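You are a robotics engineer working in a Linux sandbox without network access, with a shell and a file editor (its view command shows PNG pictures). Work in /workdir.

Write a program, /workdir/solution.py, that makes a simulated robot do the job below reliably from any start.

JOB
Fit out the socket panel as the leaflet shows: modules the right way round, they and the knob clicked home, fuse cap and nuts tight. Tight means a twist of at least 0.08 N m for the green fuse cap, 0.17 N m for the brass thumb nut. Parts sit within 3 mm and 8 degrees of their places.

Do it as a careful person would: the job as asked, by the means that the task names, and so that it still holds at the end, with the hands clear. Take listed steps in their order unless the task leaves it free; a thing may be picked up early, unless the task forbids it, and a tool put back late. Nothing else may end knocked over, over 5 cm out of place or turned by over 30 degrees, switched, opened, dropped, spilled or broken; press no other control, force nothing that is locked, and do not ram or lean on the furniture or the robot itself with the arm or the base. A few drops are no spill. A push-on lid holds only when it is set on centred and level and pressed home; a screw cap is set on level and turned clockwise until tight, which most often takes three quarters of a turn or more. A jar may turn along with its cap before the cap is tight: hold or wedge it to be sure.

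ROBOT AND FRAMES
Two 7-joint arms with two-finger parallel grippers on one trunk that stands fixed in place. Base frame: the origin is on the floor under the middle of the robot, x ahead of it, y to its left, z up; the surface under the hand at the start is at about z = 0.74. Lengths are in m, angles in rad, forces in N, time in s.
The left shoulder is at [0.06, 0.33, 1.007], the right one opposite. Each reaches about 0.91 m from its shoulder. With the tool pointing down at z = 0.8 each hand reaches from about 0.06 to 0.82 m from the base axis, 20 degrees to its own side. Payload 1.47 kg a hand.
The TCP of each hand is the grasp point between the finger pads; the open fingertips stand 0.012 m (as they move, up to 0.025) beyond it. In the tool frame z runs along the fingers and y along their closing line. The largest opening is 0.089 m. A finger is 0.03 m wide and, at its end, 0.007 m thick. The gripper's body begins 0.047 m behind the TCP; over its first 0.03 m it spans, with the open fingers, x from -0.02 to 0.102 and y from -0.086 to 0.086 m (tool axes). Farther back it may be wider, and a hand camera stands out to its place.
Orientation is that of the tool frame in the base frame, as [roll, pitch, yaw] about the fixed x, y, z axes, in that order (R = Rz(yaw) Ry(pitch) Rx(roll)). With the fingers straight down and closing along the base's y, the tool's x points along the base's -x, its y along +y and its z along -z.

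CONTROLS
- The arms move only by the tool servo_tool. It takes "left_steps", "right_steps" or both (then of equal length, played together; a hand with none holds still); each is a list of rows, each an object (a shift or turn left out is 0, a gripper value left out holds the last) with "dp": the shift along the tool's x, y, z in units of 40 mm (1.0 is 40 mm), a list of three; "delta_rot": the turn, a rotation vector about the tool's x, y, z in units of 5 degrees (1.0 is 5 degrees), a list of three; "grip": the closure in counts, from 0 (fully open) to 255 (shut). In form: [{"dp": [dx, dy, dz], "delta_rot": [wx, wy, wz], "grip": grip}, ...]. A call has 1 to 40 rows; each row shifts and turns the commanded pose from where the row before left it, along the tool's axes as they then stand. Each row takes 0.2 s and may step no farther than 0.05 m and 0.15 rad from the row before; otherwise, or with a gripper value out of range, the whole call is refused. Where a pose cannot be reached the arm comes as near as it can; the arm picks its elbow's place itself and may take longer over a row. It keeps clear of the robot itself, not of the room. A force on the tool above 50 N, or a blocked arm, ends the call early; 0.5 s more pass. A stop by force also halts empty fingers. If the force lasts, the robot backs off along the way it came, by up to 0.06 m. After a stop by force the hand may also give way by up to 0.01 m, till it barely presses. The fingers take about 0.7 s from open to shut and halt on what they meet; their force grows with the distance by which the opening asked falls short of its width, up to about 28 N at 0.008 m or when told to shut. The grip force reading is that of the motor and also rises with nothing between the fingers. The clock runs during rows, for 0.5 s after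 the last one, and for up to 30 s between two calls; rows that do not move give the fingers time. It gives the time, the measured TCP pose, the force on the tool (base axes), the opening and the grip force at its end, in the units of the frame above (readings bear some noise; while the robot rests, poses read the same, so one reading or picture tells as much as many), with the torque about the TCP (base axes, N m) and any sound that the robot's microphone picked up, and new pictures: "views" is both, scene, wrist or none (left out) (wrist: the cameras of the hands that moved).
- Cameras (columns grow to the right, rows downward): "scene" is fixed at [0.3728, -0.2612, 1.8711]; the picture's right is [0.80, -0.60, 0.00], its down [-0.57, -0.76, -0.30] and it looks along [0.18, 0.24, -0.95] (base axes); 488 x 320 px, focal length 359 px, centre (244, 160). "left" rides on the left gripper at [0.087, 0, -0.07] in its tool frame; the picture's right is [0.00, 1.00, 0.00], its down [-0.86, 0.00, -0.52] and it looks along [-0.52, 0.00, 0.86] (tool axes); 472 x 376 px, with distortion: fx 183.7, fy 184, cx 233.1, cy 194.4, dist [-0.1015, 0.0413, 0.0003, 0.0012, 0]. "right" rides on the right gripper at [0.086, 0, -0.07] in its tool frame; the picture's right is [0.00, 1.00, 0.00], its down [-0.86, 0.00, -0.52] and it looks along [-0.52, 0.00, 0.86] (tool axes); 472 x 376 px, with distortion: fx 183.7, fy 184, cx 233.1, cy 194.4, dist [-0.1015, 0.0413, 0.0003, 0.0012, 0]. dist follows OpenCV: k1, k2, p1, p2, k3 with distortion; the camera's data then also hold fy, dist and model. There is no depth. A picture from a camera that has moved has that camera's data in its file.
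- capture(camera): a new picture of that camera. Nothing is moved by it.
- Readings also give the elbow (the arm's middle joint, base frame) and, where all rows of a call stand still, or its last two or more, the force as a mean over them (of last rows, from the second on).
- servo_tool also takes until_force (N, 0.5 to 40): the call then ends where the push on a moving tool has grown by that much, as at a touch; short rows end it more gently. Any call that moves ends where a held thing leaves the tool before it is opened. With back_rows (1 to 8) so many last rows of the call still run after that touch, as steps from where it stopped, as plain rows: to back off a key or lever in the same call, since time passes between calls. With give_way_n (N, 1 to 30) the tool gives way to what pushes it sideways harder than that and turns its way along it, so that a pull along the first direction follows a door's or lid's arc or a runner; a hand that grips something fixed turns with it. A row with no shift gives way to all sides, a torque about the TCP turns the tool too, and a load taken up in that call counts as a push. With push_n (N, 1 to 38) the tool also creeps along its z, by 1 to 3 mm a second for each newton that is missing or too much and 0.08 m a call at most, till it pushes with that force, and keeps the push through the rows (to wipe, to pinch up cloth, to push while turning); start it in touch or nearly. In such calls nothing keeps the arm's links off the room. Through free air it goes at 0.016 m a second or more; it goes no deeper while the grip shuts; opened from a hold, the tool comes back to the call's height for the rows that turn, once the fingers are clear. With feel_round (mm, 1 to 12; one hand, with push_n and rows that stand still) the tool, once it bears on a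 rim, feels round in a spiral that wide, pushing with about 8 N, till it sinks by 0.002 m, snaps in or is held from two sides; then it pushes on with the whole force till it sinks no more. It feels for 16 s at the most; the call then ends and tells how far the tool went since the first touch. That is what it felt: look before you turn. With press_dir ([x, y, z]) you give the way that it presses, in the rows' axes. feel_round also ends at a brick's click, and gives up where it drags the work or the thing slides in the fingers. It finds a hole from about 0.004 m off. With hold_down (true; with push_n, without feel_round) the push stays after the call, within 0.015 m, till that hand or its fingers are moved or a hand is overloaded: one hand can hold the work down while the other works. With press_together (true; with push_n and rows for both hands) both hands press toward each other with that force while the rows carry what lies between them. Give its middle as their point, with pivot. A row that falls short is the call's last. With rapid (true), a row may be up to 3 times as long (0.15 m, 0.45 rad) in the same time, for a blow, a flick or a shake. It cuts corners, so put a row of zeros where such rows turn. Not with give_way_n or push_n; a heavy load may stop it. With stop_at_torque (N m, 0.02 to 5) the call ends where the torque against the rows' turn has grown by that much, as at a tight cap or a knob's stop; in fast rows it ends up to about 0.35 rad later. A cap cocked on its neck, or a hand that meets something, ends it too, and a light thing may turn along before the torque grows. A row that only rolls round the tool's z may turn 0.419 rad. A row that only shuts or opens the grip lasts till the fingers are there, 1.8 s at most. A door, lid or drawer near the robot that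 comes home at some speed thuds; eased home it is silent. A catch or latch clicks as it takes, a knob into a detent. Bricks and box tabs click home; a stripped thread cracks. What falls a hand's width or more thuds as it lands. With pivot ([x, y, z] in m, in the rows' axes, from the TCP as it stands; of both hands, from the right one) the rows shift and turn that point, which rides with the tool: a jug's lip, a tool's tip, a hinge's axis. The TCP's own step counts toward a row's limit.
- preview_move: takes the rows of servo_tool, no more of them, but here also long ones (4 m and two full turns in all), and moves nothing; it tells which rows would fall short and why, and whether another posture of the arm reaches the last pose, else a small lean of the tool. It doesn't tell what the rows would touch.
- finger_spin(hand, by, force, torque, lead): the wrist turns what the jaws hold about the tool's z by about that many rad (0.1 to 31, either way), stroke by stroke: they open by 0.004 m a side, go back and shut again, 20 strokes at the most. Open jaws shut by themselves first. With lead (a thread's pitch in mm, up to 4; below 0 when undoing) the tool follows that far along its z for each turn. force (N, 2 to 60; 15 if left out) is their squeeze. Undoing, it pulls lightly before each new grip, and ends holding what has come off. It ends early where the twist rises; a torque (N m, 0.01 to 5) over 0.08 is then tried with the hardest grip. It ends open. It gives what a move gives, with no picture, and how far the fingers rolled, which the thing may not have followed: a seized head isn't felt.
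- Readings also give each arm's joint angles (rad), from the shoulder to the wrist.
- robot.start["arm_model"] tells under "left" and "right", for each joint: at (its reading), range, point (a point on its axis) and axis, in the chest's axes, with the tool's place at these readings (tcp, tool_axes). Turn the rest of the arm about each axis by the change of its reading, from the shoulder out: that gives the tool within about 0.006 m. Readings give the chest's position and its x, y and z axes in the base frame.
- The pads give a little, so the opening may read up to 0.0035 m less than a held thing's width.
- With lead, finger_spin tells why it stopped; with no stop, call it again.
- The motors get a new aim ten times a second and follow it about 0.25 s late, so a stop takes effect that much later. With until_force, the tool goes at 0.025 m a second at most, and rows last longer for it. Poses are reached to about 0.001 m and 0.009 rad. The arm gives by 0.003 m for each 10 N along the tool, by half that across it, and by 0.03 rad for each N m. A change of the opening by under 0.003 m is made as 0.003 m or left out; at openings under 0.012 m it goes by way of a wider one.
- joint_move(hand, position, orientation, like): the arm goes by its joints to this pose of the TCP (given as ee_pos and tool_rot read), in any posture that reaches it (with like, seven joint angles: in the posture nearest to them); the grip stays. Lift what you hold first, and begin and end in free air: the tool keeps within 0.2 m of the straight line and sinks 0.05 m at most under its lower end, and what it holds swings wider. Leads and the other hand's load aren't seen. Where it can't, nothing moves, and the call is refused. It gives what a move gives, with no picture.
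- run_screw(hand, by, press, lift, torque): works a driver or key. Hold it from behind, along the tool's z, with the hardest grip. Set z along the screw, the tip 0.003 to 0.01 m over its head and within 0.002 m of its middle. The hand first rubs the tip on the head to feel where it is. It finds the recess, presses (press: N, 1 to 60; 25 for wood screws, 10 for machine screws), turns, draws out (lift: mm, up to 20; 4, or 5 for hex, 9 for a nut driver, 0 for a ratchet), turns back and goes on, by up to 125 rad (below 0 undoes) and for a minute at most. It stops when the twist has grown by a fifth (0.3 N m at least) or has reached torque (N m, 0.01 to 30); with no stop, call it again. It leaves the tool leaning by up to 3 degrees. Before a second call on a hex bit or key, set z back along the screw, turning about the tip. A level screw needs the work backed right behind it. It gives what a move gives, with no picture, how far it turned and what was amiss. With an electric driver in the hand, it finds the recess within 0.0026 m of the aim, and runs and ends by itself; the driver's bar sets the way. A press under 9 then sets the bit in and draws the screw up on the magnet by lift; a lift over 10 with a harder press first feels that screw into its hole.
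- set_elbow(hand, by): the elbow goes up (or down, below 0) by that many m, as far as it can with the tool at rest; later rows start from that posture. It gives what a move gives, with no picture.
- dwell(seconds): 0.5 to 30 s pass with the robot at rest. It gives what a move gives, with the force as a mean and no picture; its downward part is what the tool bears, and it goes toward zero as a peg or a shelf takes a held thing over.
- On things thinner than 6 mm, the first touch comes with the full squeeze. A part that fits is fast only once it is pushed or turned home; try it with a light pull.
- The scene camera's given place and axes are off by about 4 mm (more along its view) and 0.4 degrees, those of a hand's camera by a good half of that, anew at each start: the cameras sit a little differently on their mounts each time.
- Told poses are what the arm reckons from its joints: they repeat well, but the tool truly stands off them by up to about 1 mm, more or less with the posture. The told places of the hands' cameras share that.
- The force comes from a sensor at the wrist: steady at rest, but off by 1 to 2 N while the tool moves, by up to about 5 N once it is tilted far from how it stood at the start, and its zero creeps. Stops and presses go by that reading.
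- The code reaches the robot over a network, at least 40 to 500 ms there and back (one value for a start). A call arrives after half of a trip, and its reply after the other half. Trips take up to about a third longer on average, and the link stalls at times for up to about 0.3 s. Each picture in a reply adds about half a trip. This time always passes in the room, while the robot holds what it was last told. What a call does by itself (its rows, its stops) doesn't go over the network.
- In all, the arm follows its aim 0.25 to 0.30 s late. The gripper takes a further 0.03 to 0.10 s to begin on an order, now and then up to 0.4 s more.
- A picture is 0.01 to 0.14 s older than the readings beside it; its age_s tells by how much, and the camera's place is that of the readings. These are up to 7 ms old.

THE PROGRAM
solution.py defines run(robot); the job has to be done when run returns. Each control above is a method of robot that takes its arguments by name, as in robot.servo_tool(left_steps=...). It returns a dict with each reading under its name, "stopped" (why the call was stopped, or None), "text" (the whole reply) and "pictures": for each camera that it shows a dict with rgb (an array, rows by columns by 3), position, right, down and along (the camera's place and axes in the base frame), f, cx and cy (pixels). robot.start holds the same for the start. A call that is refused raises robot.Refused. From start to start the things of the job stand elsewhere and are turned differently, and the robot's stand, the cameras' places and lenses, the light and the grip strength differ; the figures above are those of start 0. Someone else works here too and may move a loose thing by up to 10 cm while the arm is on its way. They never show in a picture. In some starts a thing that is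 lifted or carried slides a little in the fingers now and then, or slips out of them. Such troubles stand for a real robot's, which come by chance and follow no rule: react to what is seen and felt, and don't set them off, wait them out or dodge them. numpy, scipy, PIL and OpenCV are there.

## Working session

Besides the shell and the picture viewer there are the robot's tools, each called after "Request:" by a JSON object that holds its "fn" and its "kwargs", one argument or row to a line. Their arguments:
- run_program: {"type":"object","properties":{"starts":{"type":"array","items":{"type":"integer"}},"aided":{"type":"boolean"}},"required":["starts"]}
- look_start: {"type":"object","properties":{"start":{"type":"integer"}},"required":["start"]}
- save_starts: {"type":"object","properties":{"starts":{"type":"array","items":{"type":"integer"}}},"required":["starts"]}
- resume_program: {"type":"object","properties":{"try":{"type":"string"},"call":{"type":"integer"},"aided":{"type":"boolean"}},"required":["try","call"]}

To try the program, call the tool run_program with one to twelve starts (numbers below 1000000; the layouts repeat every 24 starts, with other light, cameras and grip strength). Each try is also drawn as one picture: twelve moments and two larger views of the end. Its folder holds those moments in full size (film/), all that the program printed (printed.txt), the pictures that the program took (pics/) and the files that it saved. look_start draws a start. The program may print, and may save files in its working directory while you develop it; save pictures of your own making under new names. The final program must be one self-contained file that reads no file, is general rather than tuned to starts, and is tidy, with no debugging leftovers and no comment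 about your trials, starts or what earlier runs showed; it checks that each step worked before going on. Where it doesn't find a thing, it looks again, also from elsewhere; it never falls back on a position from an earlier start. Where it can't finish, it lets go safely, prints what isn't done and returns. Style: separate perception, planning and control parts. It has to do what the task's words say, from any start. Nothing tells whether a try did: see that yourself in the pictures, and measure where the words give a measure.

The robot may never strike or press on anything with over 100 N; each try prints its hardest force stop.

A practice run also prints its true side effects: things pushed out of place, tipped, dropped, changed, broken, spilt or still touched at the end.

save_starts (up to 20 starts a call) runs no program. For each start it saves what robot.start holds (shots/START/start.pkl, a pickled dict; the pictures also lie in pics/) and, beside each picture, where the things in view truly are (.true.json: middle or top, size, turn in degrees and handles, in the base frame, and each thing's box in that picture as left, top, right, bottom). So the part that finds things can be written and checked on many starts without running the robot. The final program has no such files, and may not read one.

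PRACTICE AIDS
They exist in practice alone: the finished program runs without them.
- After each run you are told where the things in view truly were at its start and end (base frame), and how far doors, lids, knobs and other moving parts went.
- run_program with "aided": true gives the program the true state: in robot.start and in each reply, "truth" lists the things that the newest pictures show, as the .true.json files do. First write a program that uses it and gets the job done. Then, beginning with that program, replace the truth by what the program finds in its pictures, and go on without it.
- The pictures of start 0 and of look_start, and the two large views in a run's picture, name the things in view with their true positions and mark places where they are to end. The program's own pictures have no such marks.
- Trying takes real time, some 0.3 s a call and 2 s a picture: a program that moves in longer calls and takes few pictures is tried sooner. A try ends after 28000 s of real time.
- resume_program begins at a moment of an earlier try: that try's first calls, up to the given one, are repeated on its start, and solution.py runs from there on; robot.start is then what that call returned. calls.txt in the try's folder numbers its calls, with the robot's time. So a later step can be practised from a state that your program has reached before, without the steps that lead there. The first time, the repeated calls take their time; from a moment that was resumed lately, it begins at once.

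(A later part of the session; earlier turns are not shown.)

```bash
cd /workdir && cat src/30_plan.py
```

```text
# ======================================================================================================
# Planning
# ======================================================================================================

SIDES = ("left", "right")
SHOULDERS = {"left": np.array([0.06, 0.33, 1.007]), "right": np.array([0.06, -0.33, 1.007])}
PARKING = {"left": np.array([0.33, 0.33, 1.0]), "right": np.array([0.33, -0.33, 1.0])}
RELAY_COST = 1.0  # the cost of putting a part down and taking it up again; all costs are in this unit
HOVER = 0.045


def hand_turn(yaw, lean):
    """The tool's axes with its camera on the side yaw and the fingers leaning by lean toward that side."""
    cy, sy, cl, sl = np.cos(yaw), np.sin(yaw), np.cos(lean), np.sin(lean)
    return np.array([[cy * cl, sy, cy * sl], [sy * cl, -cy, sy * sl], [sl, 0, -cl]])


def yaw_of(pose):
    return heading(pose.R[:, 1]) + np.pi / 2


def lean_of(pose):
    return angle_between(pose.R[:, 2], -EZ)


def azimuth(side, point):
    return heading(point - SHOULDERS[side])


def twist(side, pose):
    """About how far the last joint stands from the middle of its range."""
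    return wrap(yaw_of(pose) - azimuth(side, pose.p))


def strain(side, pose):
    """Near 0 for a pose that the arm takes with ease, over 1 for one at its limits."""
    wrist = pose.p - 0.247 * pose.R[:, 2]
    offset = wrist - SHOULDERS[side]
    along = offset @ pose.R[:, 2]
    across = np.sqrt(max(offset @ offset - along ** 2, 0))
    stretch, twisted = np.hypot(along, across - 0.076), abs(twist(side, pose))
    lean = lean_of(pose)
    from_other_hand = np.linalg.norm(wrist - PARKING[side] * (1, -1, 1))
    beyond = max(stretch - 0.627, 0.5 * (0.29 - across), 0.3 * (0.25 - offset[0]), 0.5 * (0.29 - from_other_hand),
                 0.1 * (twisted - 160 * DEG + 0.5 * lean), 0.1 * (lean - 14 * DEG - twisted) * (lean > 55 * DEG), 0)
    return (beyond / 0.012) ** 2 + 0.1 * (twisted / np.pi) ** 2 + 0.05 * (stretch / 0.63) ** 6 + max(0.4 - across, 0)


class Room:
    """The heights that a hand has to keep above while it deals with one part, and the poses that have failed."""

    def __init__(self, bench, without=None, failed=()):
        self.failed = list(failed)
        known, clutter = bench.heights(without), bench.clutter.copy()
        for part in bench.loose:
            cv2.fillConvexPoly(clutter, MAP.outline(part.centre + (part.corners - part.centre) * 1.8), TABLE_Z, shift=4)
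        self.panel, self.rack = bench.panel, bench.rack
        self.tight = self._widened(np.maximum(known, clutter), 2 * MM)
        self.roomy = self._widened(self.tight, 6 * MM)
        self.wide = self._widened(self.roomy, 6 * MM)
        self._space = None

    @staticmethod
    def _widened(heights, by):
        size = 2 * round(by / MAP.cell) + 1
        return cv2.dilate(heights, cv2.getStructuringElement(cv2.MORPH_ELLIPSE, (size, size)))

    @staticmethod
    def depth(heights, points):
        """How far the points reach under the heights; below 0 where they are clear."""
        return float((heights[MAP.index(points)] - points[:, 2]).max())

    def effort(self, side, pose):
        """The strain of coming down to the pose, and more where a pose like it has failed."""
        failures = sum(np.linalg.norm(other.p - pose.p) < 0.03
                       and np.linalg.norm(turn_vector(other.R.T @ pose.R)) < 20 * DEG for other in self.failed)
        return max(strain(side, pose), strain(side, pose.shifted(HOVER * EZ))) + 0.6 * failures

    def crowding(self, pose, opening, load=None):
        """Near 0 where the hand and the points of its load are well clear, over 1 where they would touch."""
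        fingers, body = pose(finger_points(opening)), pose(HAND_BODY)
        touching = max(self.depth(self.tight, fingers), self.depth(self.roomy, body) + 2 * MM)
        if load is not None:
            touching = max(touching, self.depth(self.tight, pose(load)) - 1.5 * MM)
        near = max(self.depth(self.roomy, fingers), self.depth(self.wide, body) + 10 * MM)
        return 2 * np.sqrt(max(touching, 0) / MM) + 0.3 * np.clip(near / (5 * MM), 0, 1)

    def headroom(self, pose, opening, load=None):
        """How much higher the hand has to be to travel safely."""
        points = np.vstack([finger_points(opening), HAND_BODY] + ([] if load is None else [load]))
        points = pose(points)
        return max(self.depth(self.roomy, points), TABLE_Z + 0.026 - points[:, 2].min()) + 0.018

    def free_spots(self):
        """Places on the bench in front of the panel that both arms reach, with their costs, best first."""
        if self._space is None:
            self._space = ndimage.distance_transform_edt(self.tight < TABLE_Z + MM) * MAP.cell
        spots = [np.array([self.panel.p[0] - back, y, TABLE_Z])
                 for back in (0.13, 0.16, 0.19, 0.22) for y in np.arange(-0.16, 0.161, 0.04)]
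        costs = [(max(0.075 - self._space[MAP.index(spot)], 0) / 0.03) ** 2
                 + np.linalg.norm(spot - (self.panel.p[0] - 0.16, 0, TABLE_Z)) for spot in spots]
        return sorted(zip(costs, spots), key=lambda entry: entry[0])


class Chain:
    """The joints of an arm, as the robot describes them at its start."""

    def __init__(self, start, side, tool):
        model = start["arm_model"][side]
        chest = Pose(np.transpose(start["chest axes"]), start["chest position"])
        self.side, self.tool = side, tool
        self.points, self.axes = chest(model["point"]), unit(model["axis"]) @ chest.R.T
        self.zero = np.array(model["at"])
        self.low, self.high = np.transpose(model["range"]) + [[0.12], [-0.12]]
        self.low[5] = -35 * DEG  # bent back any farther, the hand comes near the forearm

    def follow(self, joints):
        """The tool's pose at these joint angles, and its rates of shift and turn with each of them."""
        link, points, axes = Pose(), [], []
        for point, axis, angle in zip(self.points, self.axes, joints - self.zero):
            points.append(link(point))
            axes.append(link.R @ axis)
            link = link * Pose().turned(turn(angle * axis), point)
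        tool = link * self.tool
        return tool, np.hstack([np.cross(axes, tool.p - np.array(points)), axes]).T

    def settle(self, pose, joints, wanted, weights):
        """The joint angles for the pose that lie nearest to the wanted ones, and how badly they do."""
        scale = np.array([300, 300, 300, 100, 100, 100])

        def misfit(q):
            tool = self.follow(q)[0]
            return np.r_[scale * np.r_[tool.p - pose.p, turn_vector(tool.R @ pose.R.T)], weights * (q - wanted)]

        found = least_squares(misfit, np.clip(joints, self.low, self.high), bounds=(self.low, self.high),
                              jac=lambda q: np.vstack([scale[:, None] * self.follow(q)[1], np.diag(weights)]),
                              ftol=1e-4, max_nfev=60)
        return found.x, found.cost

    def posture(self, pose, near=None):
        """The joint angles for the pose with the elbow straight up and the wrist's joints far from their ends."""
        sense = -self.axes[0, 2]
        guess = np.array([-sense * azimuth(self.side, pose.p), 0.5, 0, 1.8, 0, 1, sense * twist(self.side, pose)])
        guesses = [guess + bend * np.eye(7)[4] for bend in (0, -1.2, 1.2)] if near is None else [near]
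        weights = np.array([0.01, 0.01, 1, 0.01, 0.35, 0.01, 0.12])
        return min((self.settle(pose, q, np.zeros(7), weights) for q in guesses), key=lambda found: found[1])[0]


def plan_route(chain, joints, start, goal, room, opening, load=None):
    """A way from start to goal: how far to rise first, and the poses and postures to swing through then.

    The last of these poses lies straight over the goal.
    """
    heights = np.array([0, 0.012, 0.025, 0.04, 0.06, 0.09, 0.13])
    final = chain.posture(goal)
    firsts = [chain.settle(start.shifted(h * EZ), joints, joints, np.full(7, 0.3))[0] for h in heights]
    lasts = [chain.posture(goal.shifted(h * EZ), final) for h in heights]

    def shortfall(a, b):
        steps = np.linspace(a, b, int(np.abs(b - a).max() / (6 * DEG) + np.abs(b - a)[:4].max() / (3 * DEG)) + 2)
        return max(0.0, *(room.headroom(chain.follow(q)[0], opening, load) for q in steps))

    best = np.inf, None
    for i, j in sorted(np.ndindex(len(heights), len(heights)), key=lambda ij: heights[list(ij)].sum()):
        if heights[i] + heights[j] >= best[0]:
            break
        cost = heights[i] + heights[j] + 50 * shortfall(firsts[i], lasts[j])
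        if cost < best[0]:
            best = cost, (heights[i], [(goal.shifted(heights[j] * EZ), lasts[j])])
    if best[0] > 0.3:
        middle = Pose(hand_turn(0, 0), (0.47, 0.5 * SHOULDERS[chain.side][1], 1.0))
        over = chain.posture(middle)
        cost = 0.3 + 50 * (shortfall(firsts[-2], over) + shortfall(over, lasts[-2]))
        if cost < best[0]:
            best = cost, (heights[-2], [(middle, over), (goal.shifted(heights[-2] * EZ), lasts[-2])])
    return best[1] if best[0] < 1 else None


def plan_look(point, direction, distance, camera, room, heights):
    """An arm and a pose from which its camera sees the point over the heights, about from the direction."""
    options = []
    for yaw in np.arange(24) * 15 * DEG:
        for lean in np.array([-15, 0, 15, 30, 45, 60]) * DEG:
            R = hand_turn(yaw, lean)
            for aim in (-0.35, 0, 0.2):
                sight = R @ camera.R @ unit((0, aim, 1))
                hidden = room.depth(heights, point - 5 * MM * EZ - np.outer(np.arange(0.01, 0.09, 0.004), sight))
                miss = 3 * angle_between(-sight, direction) ** 2 + 0.2 * abs(aim) + np.clip(hidden / 0.01, 0, 1.5)
                for farther in (1, 1.25, 1.6) if miss < 4 else ():
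                    pose = Pose(R, point - sight * distance * farther - R @ camera.p)
                    options += [(miss + farther + strain(side, pose), side, pose) for side in SIDES]
    best = np.inf, None, None
    for cost, side, pose in sorted(options, key=lambda option: option[0]):
        if cost >= best[0]:
            break
        cost += 100 * max(room.headroom(pose, FULL_OPENING), 0)
        if cost < best[0]:
            best = cost, side, pose
    return best[1:]


def plan_touch(point, room):
    """An arm and a pose in which its shut fingertips stand on the point."""
    poses = [Pose(hand_turn(yaw, 0), point + fingertip(0) * EZ) for yaw in np.arange(24) * 15 * DEG]
    return min(((side, pose) for side in SIDES for pose in poses),
               key=lambda option: room.effort(*option) + room.crowding(option[1].shifted(5 * MM * EZ), 0))


@dataclass(eq=False)
class Grasp:
    """A way to take a part; hold is the tool's pose in the part's frame."""
    side: str
    hold: Pose
    width: float
    opening: float
    cost: float
    askew: bool = False


@dataclass(eq=False)
class Move:
    """A grasp and the pose that the part is to be brought to: in its seat, or else on the bench."""
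    grasp: Grasp
    end: Pose
    cost: float
    seats: bool


def pinch(middle, yaw, lean, low, contact, width):
    """The tool's pose with the pads on a part at the height contact and their lowest corner at low."""
    R, slope, depth = hand_turn(yaw, lean), max(np.tan(abs(lean)), 1e-6), contact - low
    cover = min(depth / slope, 30 * MM / np.cos(lean) - depth * slope) - depth * slope
    way = 1 if lean >= 0 else -1
    corner = np.r_[middle[:2] - way * cover / 2 * np.array([np.cos(yaw), np.sin(yaw)]), low]
    return Pose(R, corner - R @ (-way * 15 * MM, 0, fingertip(width)))


def pinches(part, leans, grip_height, slides, askew):
    """Yields tool poses on the part, each with the width between the pads, a cost and whether it is askew."""
    kind, corners = part.kind, part.pose(part.kind.body.corners)
    foot, top = corners[:, 2].min(), corners[:, 2].max()
    low = foot + grip_height if grip_height else max(foot + (0.1 if kind is FUSE else 1.5) * MM, top - 20 * MM)
    on_its_side = kind.round and abs(part.pose.R[2, 2]) < 0.5
    contact = part.centre[2] if on_its_side else low + 0.65 * (top - low)
    base = heading(part.pose.R[:, 2] if abs(part.pose.R[2, 2]) < 0.5 else part.pose.R[:, 0])
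    for step in range(24):
        yaw, off = base + step * 15 * DEG, min(step % 6, -step % 6) if on_its_side or not kind.round else 0
        ahead, across = hand_turn(yaw, 0).T[:2]
        span = (part.corners - part.centre) @ across
        width, on_face = np.ptp(span), np.ptp(span) > np.ptp(corners @ across) + MM
        if (askew or not off) and width < 0.07:
            for lean in leans:
                for slide in slides:
                    middle = part.centre + slide * ahead + (span.min() + width / 2) * across
                    cost = 0.6 * lean ** 2 + 10 * abs(slide) + 0.3 * on_face + (0.5 + 0.15 * off if off else 0)
                    yield pinch(middle, yaw, lean, low, contact, width), width, cost, bool(off)


def rib_pinches(plate):
    """Tool poses on the rib between the two middle windows of the wide plate."""
    for yaw in heading(plate.pose.R[:, 0]) + np.array([0, np.pi]):
        for lean in np.array([0, 10, 20, 30]) * DEG:
            pose = pinch(plate.centre, yaw, lean, plate.pose.p[2] + MM, plate.centre[2] + 2 * MM, 13 * MM)
            yield pose, 13 * MM, 0.6 * lean ** 2, False


def rate_grasps(part, candidates, room):
    """The candidates as grasps of either arm, best first."""
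    grasps, back = [], part.pose.inverse()
    for pose, width, cost, askew in candidates:
        efforts = {side: room.effort(side, pose) for side in SIDES}
        if min(efforts.values()) > 4:
            continue
        closed = room.crowding(pose, width)
        crowding, opening = min((max(closed, room.crowding(pose, width + 2 * gap)) + extra, width + 2 * gap)
                                for gap, extra in ((7 * MM, 0), (4.5 * MM, 0.1), (2.5 * MM, 0.35)))
        grasps += [Grasp(side, back * pose, width, opening, cost + crowding + efforts[side], askew) for side in SIDES]
    return sorted(grasps, key=lambda grasp: grasp.cost)


def plan_seating(part, seat, room):
    """The best move that takes the part straight to its seat, or None."""
    kind, target = part.kind, room.panel * seat.pose
    if part.upright:
        leans = {FUSE: (0, 10, 20, 30, 40), NARROW_PLATE: (0, 8, 15), WIDE_PLATE: (0, 8, 15)}.get(kind, (0,))
        slides = (0, -12, 12) if kind in PLATES else (0,) if kind.round else (0, -5, 5)
        candidates = pinches(part, np.array(leans) * DEG, kind.grip_height * MM,
                             np.array(slides) * MM, False)
    elif kind is FUSE:
        candidates = pinches(part, np.array([60, 66, 72]) * DEG, 0, [-11 * MM], False)
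    else:
        return None
    ends = [target * level_pose(0, 0, 0, yaw) for yaw in np.arange(24 if kind.round else 1) * 15 * DEG]
    best = None
    for grasp in rate_grasps(part, candidates, room):
        if best and grasp.cost >= best.cost:
            break
        for end in ends:
            pose = end * grasp.hold
            cost = grasp.cost + room.effort(grasp.side, pose)
            if lean_of(pose) < 70 * DEG and (best is None or cost < best.cost):
                cost += room.crowding(pose, grasp.width + 6 * MM)
                if best is None or cost < best.cost:
                    best = Move(grasp, end, cost, True)
    return best


def plan_setting_down(kind, grasp, lean, room, count):
    """Costs and poses, best first, in which the hand can set its part down while it leans by lean."""
    load, options, spots = grasp.hold.inverse()(kind.skin), [], room.free_spots()[:count]
    if kind in PLATES and room.rack:
        spots.append((-0.3, room.rack((-4 * MM, 0, RACK.high[2]))))
    for spot_cost, spot in spots:
        for yaw in heading(room.panel.R[:, 0]) + np.arange(24) * 15 * DEG:
            R = hand_turn(yaw, lean) @ grasp.hold.R.T
            if kind in PLATES and R[:, 1] @ room.panel.R[:, 1] < 0.985:
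                continue
            end = resting(kind, R, spot, spot[2])
            pose = end * grasp.hold
            cost = spot_cost + room.effort(grasp.side, pose)
            if cost < 3:
                options.append((cost + room.crowding(pose, grasp.width + 10 * MM, load), end))
    return sorted(options, key=lambda option: option[0])


def standing_up_grasps(part, room):
    """The grasps in which a quarter turn about the closing line, camera upward, brings the part's top nearer to up."""
    def suits(pose, width, *_):
        top, camera_side = part.pose.R[:, 2], turn(yaw_of(pose) * EZ)[:, 0]
        over_bench = (pose(finger_points(width)) @ camera_side).min() - (part.corners @ camera_side).min()
        return over_bench > 2.5 * MM and (top @ camera_side > 0.9 or top[2] < -0.9)

    candidates = pinches(part, np.array([-25, -18]) * DEG, 1.5 * MM, np.arange(0, 14, 2.6) * MM, False)
    return rate_grasps(part, [candidate for candidate in candidates if suits(*candidate)], room)


def plan_rescue(part, room):
    """The move that takes a perched part, as well as it can be got at, to the bench in front of the panel."""
    kind, height = part.kind, np.ptp(part.corners[:, 2])
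    candidates = list(rib_pinches(part)) if kind is WIDE_PLATE else []
    for share in (0, 0.3, 0.5, 0.7):
        candidates += [(pose, width + 3 * MM, cost + share, True) for pose, width, cost, _ in pinches(
            part, np.array([0, 15, 30]) * DEG, share * height, np.array([0, -6, 6]) * MM, kind not in PLATES)]
    for grasp in rate_grasps(part, candidates, room)[:10]:
        lean = np.arcsin(np.clip((part.pose * grasp.hold).R[2, 0], -1, 1))
        for cost, end in plan_setting_down(kind, grasp, lean, room, 12)[:1]:
            grasp.askew = True
            return Move(grasp, end, grasp.cost + cost, False)
    return None


def cost_to_go(part, seat, room):
    """About what it will cost to bring the part to its seat."""
    move = plan_seating(part, seat, room)
    costs = [move.cost if move else np.inf]
    if not part.upright and part.kind is not FUSE:
        relays = 2 if part.pose.R[2, 2] < -0.9 else 1
        costs += [relays * RELAY_COST + grasp.cost for grasp in standing_up_grasps(part, room)[:1]]
    return min(costs + [6.0])


def plan_move(part, seat, room):
    """The next move for the part: to its seat, or to the bench in front of the panel on the way there."""
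    if part.perched:
        return plan_rescue(part, room)
    best = plan_seating(part, seat, room)
    if best and (best.cost < RELAY_COST or (part.kind is FUSE and part.upright)):
        return best
    kind = part.kind
    if kind in PLATES:
        candidates = rib_pinches(part) if kind is WIDE_PLATE else pinches(
            part, np.array([15, 25, 35]) * DEG, MM, np.array([0, -20, 20]) * MM, False)
    else:
        candidates = pinches(part, np.arange(0, 51, 10) * DEG, 0, np.array([0, -5, 5]) * MM, True)
    ways = [(grasp, 0) for grasp in rate_grasps(part, candidates, room)[:3]]
    if not part.upright and kind is not FUSE:
        ways = [(grasp, np.pi / 2) for grasp in standing_up_grasps(part, room)[:3]] + ways
    at_present = cost_to_go(part, seat, room)
    for grasp, tip in ways:
        lean = np.arcsin(np.clip((part.pose * grasp.hold).R[2, 0], -1, 1)) + tip
        least = grasp.cost + RELAY_COST + (0 if tip or part.upright or kind is FUSE else RELAY_COST)
        for cost, end in plan_setting_down(kind, grasp, lean, room, 12 if tip or kind in PLATES else 5)[:20]:
            if best and least + cost > best.cost - 0.45:
                break
            afterwards = cost_to_go(Part(kind, end), seat, room)
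            cost += grasp.cost + RELAY_COST + afterwards
            if (tip or afterwards < at_present - 0.2) and (best is None or cost < best.cost):
                best = Move(grasp, end, cost, False)
    return best
```

```bash
cd /workdir && cat src/15_things.py src/17_hand.py src/40_control.py
```

```text
@dataclass(eq=False)
class Kind:
    """A kind of part.

    colour is in units of the bench top's. marks are the discs (x, y, diameter, shade) on its face, at
    height face; bore is the diameter of a hole in its foot alone. While it is being fitted, the fingers
    must stay grip_height over its foot.
    """
    name: str
    solids: list
    colour: tuple
    grip_height: float
    marks: list = ()
    face: float = 0.0
    windows: list = ()
    round: bool = False
    bore: float = 0.0

    def __post_init__(self):
        outlines = [(circle(size, self.face, x, y, 12), shade) for x, y, size, shade in self.marks if size > 5]
        outlines += [(loop, 0) for loop in self.windows]
        self.shape = Shape(self.solids, outlines, spacing=(4 if self.windows else 2) * MM)
        self.body = Shape(self.solids[:1])
        self.size = self.body.high - self.body.low
        self.skin = surface_points(self.solids[:1], (12 if self.windows else 8) * MM)


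def switch(name, colour):
    rocker = np.vstack([rectangle(24, 15, 31), rectangle(24, 15, 33.4) + np.outer([-1, 1, 1, -1], 1.5 * MM * EZ)])
    return Kind(name, [block(32, 22, 0, 31), Solid(rocker)], colour, 19, [(7, 0, 6.5, -1)], 32.6)


PANEL_HEIGHT, BAY_DEPTH, PLATE_THICKNESS = 30, 16, 8
WIDE_ROW, NARROW_ROW = 33.5, -33.5
COLUMNS = [142.5 - 57 * k for k in range(6)]
STUDS = [(x, y) for y in (-190, 190) for x in (NARROW_ROW, WIDE_ROW)]
BAYS = ([rectangle(42.8, 42.8, PANEL_HEIGHT, WIDE_ROW, y) for y in COLUMNS[1:]]
        + [rectangle(32.8, 22.8, PANEL_HEIGHT, NARROW_ROW, y) for y in COLUMNS[:1] + COLUMNS[2:]]
        + [circle(18.6, PANEL_HEIGHT, NARROW_ROW, COLUMNS[1])])
PANEL = Shape([block(138, 420, 0, PANEL_HEIGHT), cylinder(18.4, PANEL_HEIGHT, 48, WIDE_ROW, COLUMNS[0])],
              [(loop, -1) for loop in BAYS], spacing=3 * MM)
PANEL_FITTINGS = Shape([cylinder(6, PANEL_HEIGHT, 50, x, y) for x, y in STUDS]
                       + [block(24, 464, 0, 8), block(12, 36, 0, 22, 30, -226)])
RACK = Shape([block(160, 9, 0, 12, 42, y) for y in (-113, 113)] + [block(12, 220, 0, 6, 42)])

WHITE, CREAM = (1.25, 1.23, 1.22), (1.16, 1.08, 0.9)
MODULE_BODY = block(42, 42, 0, 32)
DIAL = [(r * np.cos(a), r * np.sin(a), 2.2, 1) for a in np.arange(-135, 136, 27) * DEG for r in (14.7, 17.3)]
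PORTS = [(x, y, 5, -0.5) for x in (3.5, -7.5) for y in (-5, 0, 5)]
STUD_HOLES = [circle(7, PLATE_THICKNESS, 0, y, 8) for y in (-190, 190)]

SOCKET = Kind("socket", [MODULE_BODY], WHITE, 19, [(10, 0, 8, -1), (-8, 9, 5.6, -1), (-8, -9, 5.6, -1)], 32)
CHARGER = Kind("charger", [MODULE_BODY], (0.38, 0.43, 0.55), 19, PORTS + [(14, 0, 5, 1)], 32)
TIMER = Kind("timer", [MODULE_BODY, cylinder(6, 32, 42)], (0.23, 0.4, 0.68), 19, DIAL, 32)
WHITE_SWITCH = switch("white switch", WHITE)
RED_SWITCH = switch("red switch", (0.82, 0.24, 0.24))
PILOT = Kind("pilot light", [Solid(np.vstack([circle(18, 0), circle(18, 29.5), circle(12, 33)]))],
             (1.0, 0.6, 0.24), 18.5, round=True)
KNOB = Kind("timer knob", [cylinder(24, 0, 16)], (0.26, 0.28, 0.32), 3, round=True, bore=7)
FUSE = Kind("fuse", [cylinder(6, 0, 32)], (1.15, 1.07, 1.0), 20.5, round=True)
FUSE_STAND = Kind("fuse stand", [block(40, 40, 0, 14), cylinder(6, 14, 36)], (0.78, 0.62, 0.42), 3)
FUSE_IN_STAND = Pose(p=4 * MM * EZ)
CAP = Kind("fuse cap", [cylinder(24.8, 0, 27.5)], (0.22, 0.54, 0.34), 12, round=True, bore=19)
NUT = Kind("thumb nut", [cylinder(24.8, 0, 13)], (0.68, 0.55, 0.19), 3, round=True)
NARROW_PLATE = Kind("narrow plate", [block(46, 410, 0, PLATE_THICKNESS)], CREAM, 1, windows=(
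    [rectangle(34, 24, PLATE_THICKNESS, 0, y) for y in COLUMNS[:1] + COLUMNS[2:]]
    + [circle(20, PLATE_THICKNESS, 0, COLUMNS[1])] + STUD_HOLES))
WIDE_PLATE = Kind("wide plate", [block(56, 410, 0, PLATE_THICKNESS)], CREAM, 1, windows=(
    [rectangle(44, 44, PLATE_THICKNESS, 0, y) for y in COLUMNS[1:]]
    + [circle(28, PLATE_THICKNESS, 0, COLUMNS[0])] + STUD_HOLES))
PLATES = (NARROW_PLATE, WIDE_PLATE)


@dataclass(eq=False)
class Part:
    """A part where it was last seen.

    sure tells that its way round is known, perched that it has fallen onto or against something.
    """
    kind: Kind
    pose: Pose
    match: float = 1.0
    sure: bool = False
    views: list = field(default_factory=list)
    perched: bool = False

    @property
    def centre(self):
        return self.pose(self.kind.body.centre)

    @property
    def corners(self):
        return self.pose(self.kind.shape.corners)

    @property
    def upright(self):
        return self.pose.R[2, 2] > 0.9


@dataclass(eq=False)
class Seat:
    """A place of the leaflet, in mm in the panel's frame.

    The part's foot passes rim on its way in and ends at foot; within entered of that it has found its way.
    A thread has so many turns of this pitch, and is tight at this torque.
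    """
    kind: Kind
    x: float
    y: float
    foot: float
    rim: float
    entered: float
    fastening: str
    torque: float = 0.0
    pitch: float = 0.0
    turns: int = 0

    @property
    def pose(self):
        return Pose(p=np.array([self.x, self.y, self.foot]) * MM)

    def __str__(self):
        return f"the {self.kind.name} at {self.y:.0f} mm in the {'wide' if self.x > 0 else 'narrow'} row"


def bay(kind, row, column):
    return Seat(kind, row, COLUMNS[column], PANEL_HEIGHT - BAY_DEPTH, PANEL_HEIGHT, 12, "click")


LEAFLET = ([bay(SOCKET, WIDE_ROW, column) for column in (2, 3, 4)]
           + [bay(CHARGER, WIDE_ROW, 5), bay(TIMER, WIDE_ROW, 1)]
           + [bay(WHITE_SWITCH, NARROW_ROW, column) for column in (5, 4, 3, 2)]
           + [bay(PILOT, NARROW_ROW, 1), bay(RED_SWITCH, NARROW_ROW, 0)]
           + [Seat(KNOB, WIDE_ROW, COLUMNS[1], 47, 56, 6, "click"),
              Seat(FUSE, WIDE_ROW, COLUMNS[0], 30, 48, 9, "loose"),
              Seat(CAP, WIDE_ROW, COLUMNS[0], 39, 62, 7.5, "thread", 0.08, 2, 3),
              Seat(NARROW_PLATE, NARROW_ROW, 0, 30, 50, 2.5, "loose"),
              Seat(WIDE_PLATE, WIDE_ROW, 0, 30, 67, 2.5, "loose")]
           + [Seat(NUT, x, y, 38, 50, 14, "thread", 0.17, 0.8, 6) for x, y in STUDS])


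FULL_OPENING = 0.0887


def fingertip(opening):
    """How far the fingertips stand beyond the TCP at this opening."""
    return float(np.interp(opening / MM, [0, 10, 30, 40, 51, 61, 75, 89],
                           [24.5, 25.4, 25.3, 24.3, 23.0, 21.4, 17.4, 12.4])) * MM


def finger_solids(opening, _known={}):
    """The fingers and their links in the tool's frame."""
    key = round(opening / MM * 2)
    if key not in _known:
        gap, tip = key / 4, fingertip(opening) / MM
        _known[key] = []
        for side in (-1, 1):
            link = [rectangle(32, 20, tip - 42, 0, side * (gap + 10)), rectangle(40, 50, -47, 0, side * 40)]
            _known[key] += [block(30, 7, tip - 18, tip, 0, side * (gap + 3.5)),
                            block(30, 14, tip - 42, tip - 18, 0, side * (gap + 7)), Solid(np.vstack(link))]
    return _known[key]


HAND_BODY = surface_points([block(44, 172, -77, -47), block(48, 56, -100, -47, 82), block(80, 130, -150, -77),
                            cylinder(100, -300, -150)], 22 * MM)


def finger_points(opening, _known={}):
    key = round(opening / MM)
    if key not in _known:
        solids = finger_solids(key * MM)
        edges = Shape(solids[0:2] + solids[3:5], spacing=5 * MM)
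        _known[key] = np.vstack([edges.points, edges.corners, solids[2].corners, solids[5].corners])
    return _known[key]


# ======================================================================================================
# Control
# ======================================================================================================

STILL = {"dp": [0, 0, 0]}


class Mishap(Exception):
    """Something has not gone as planned; the step may be tried again."""


class Arm:
    """One arm. aim is the pose that it has been asked for, pose the one that it reads."""

    def __init__(self, robot, side):
        self.robot, self.side = robot, side
        self.mount, self.camera = np.zeros(6), None
        self.parked, self.heard = False, ""
        self._read(robot.start)
        self.aim = self.pose
        self.chain = Chain(robot.start, side, self.pose)
        self.start_view = self._view(robot.start)

    def _read(self, reply):
        angles, place = reply[self.side + "_tool_rot"], reply[self.side + "_ee_pos"]
        self.pose = Pose(Rotation.from_euler("xyz", angles).as_matrix(), place)
        self.joints = np.array(reply[self.side + "_joint angles"])
        self.opening = reply[self.side + "_gripper_width"]
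        self.heard += " " + str(reply.get("heard", ""))
        self.stopped = reply["stopped"]
        self.parked = False
        if self.stopped:
            self.aim = self.pose

    def _view(self, reply):
        view = View(reply["pictures"][self.side], self.mount, self.pose, self.opening)
        self.camera = self.pose.inverse() * view.pose
        return view

    def _stop(self):
        return Mishap(f"the {self.side} arm was {self.stopped.split(';')[0]}")

    def look(self):
        return self._view(self.robot.capture(camera=self.side))

    def rows(self, rows, **options):
        """Plays the rows; tells whether they ran to their end."""
        for first in range(0, len(rows), 40):
            self._read(self.robot.servo_tool(**{self.side + "_steps": rows[first:first + 40]}, **options))
            if self.stopped:
                return False
        return True

    def _straight(self, goal, step=0.04):
        """The rows that take the aim straight to the goal."""
        change, self.aim = self.aim.inverse() * goal, goal
        turning = turn_vector(change.R)
        count = int(max(np.linalg.norm(change.p) / step, np.linalg.norm(turning) / 0.13)) + 1
        return [{"dp": (turn(-k * turning / count) @ change.p / count / 0.04).tolist(),
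                 "delta_rot": (turning / count / (5 * DEG)).tolist()} for k in range(count)]

    def _rolling(self, angle, step=0.4):
        """The rows that roll the aim about the tool's z."""
        self.aim, count = self.aim * Pose(turn(angle * EZ)), int(abs(angle) / step) + 1
        return [{"delta_rot": [0, 0, angle / count / (5 * DEG)]}] * count

    def go(self, goal, step=0.04, rest=0, **options):
        """Moves straight to the goal; tells whether it came there without a stop."""
        return self.rows(self._straight(goal, step) + [STILL] * rest, **options)

    def move(self, goal, **options):
        if not self.go(goal, **options):
            raise self._stop()

    def rise(self, by=HOVER):
        self.move(self.aim.shifted(by * EZ), step=0.02)

    def _joint_move(self, pose, joints, splits=2):
        """One move by the joints; where the robot refuses it, it is made in two halves."""
        try:
            self.aim = pose
            self._read(self.robot.joint_move(hand=self.side, position=pose.p.tolist(), like=joints.tolist(),
                                             orientation=Rotation.from_matrix(pose.R).as_euler("xyz").tolist()))
        except self.robot.Refused as refusal:
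            self.aim = self.pose
            if not splits:
                raise Mishap(f"the {self.side} arm refused a move: {refusal}") from None
            halfway = (self.joints + joints) / 2
            self._joint_move(self.chain.follow(halfway)[0], halfway, splits - 1)
            if not self.stopped:
                self._joint_move(pose, joints, splits - 1)

    def swing(self, goal, joints):
        """Goes to the goal by the joints, to end in this posture. If something is in the way, it goes back."""
        before = self.pose, self.joints
        self._joint_move(goal, joints)
        if self.stopped:
            stop = self._stop()
            if "left the tool" not in self.stopped:
                self._joint_move(*before)
            raise stop

    def trim(self, goal, shift=1.3 * MM, angle=0.7 * DEG, tries=2):
        """Takes out what the arm stands off the goal."""
        def off_by(most_shift, most_angle):
            return (np.linalg.norm((self.pose.p - goal.p) * (1, 1, 0.5)) > most_shift
                    or np.linalg.norm(turn_vector(self.pose.R.T @ goal.R)) > most_angle)

        for _ in range(tries):
            if off_by(shift, angle):
                self.aim = self.pose
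                self.move(goal, rest=1)
        if off_by(4 * MM, 3 * DEG):
            self.aim = self.pose
            raise Mishap(f"the {self.side} arm falls short of its goal")

    def feel_down(self, goal, force=4, step=4 * MM):
        """Goes to the goal unless it touches something first; tells whether it did touch."""
        if self.go(goal, step=step, until_force=force):
            return False
        if "force" not in self.stopped:
            raise self._stop()
        return True

    def _push(self, seconds, **options):
        down = self.pose.R.T @ -EZ
        self.rows([STILL] * round(seconds / 0.2), press_dir=down.round(4).tolist(), **options)
        self.aim = self.pose

    def feel_in(self, force, radius):
        """Feels round on a rim until the held part sinks in."""
        self._push(1, push_n=force, feel_round=radius)
        if not self.stopped:
            self.ease_off()

    def press(self, force, seconds):
        """Presses down, giving way to all sides."""
        self._push(seconds, push_n=force, give_way_n=min(force, 2))

    def ease_off(self):
        self.press(1, 1.6)

    def set_opening(self, opening):
        self.rows([{"grip": closure(opening)}])

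    def reach_round(self, goal, opening, lift):
        """Opens the fingers and rolls them, lifted, to the goal; tells whether they came there."""
        back = twist(self.side, self.aim) - twist(self.side, goal)
        rows = [{"grip": closure(opening)}] + self._straight(goal.shifted(lift * EZ) * Pose(turn(-back * EZ)))
        return self.rows(rows + [STILL] + self._rolling(back) + self._straight(goal) + [STILL])

    def wring(self, angle, sink, step, torque):
        """Shuts the fingers and rolls them clockwise; gives how far, and whether the twist has risen to torque.

        Both are done in one call, so that the twist counts from its reading with the fingers open.
        """
        before = twist(self.side, self.pose)
        rows = [{"grip": closure(0)}] + self._straight(self.aim.shifted(-sink * EZ)) + self._rolling(angle, step)
        self.rows(rows, stop_at_torque=torque)
        return before - twist(self.side, self.pose), "torque" in (self.stopped or "")


def closure(opening):
    return int(np.clip(round(255 * (1 - opening / FULL_OPENING)), 0, 255))
```

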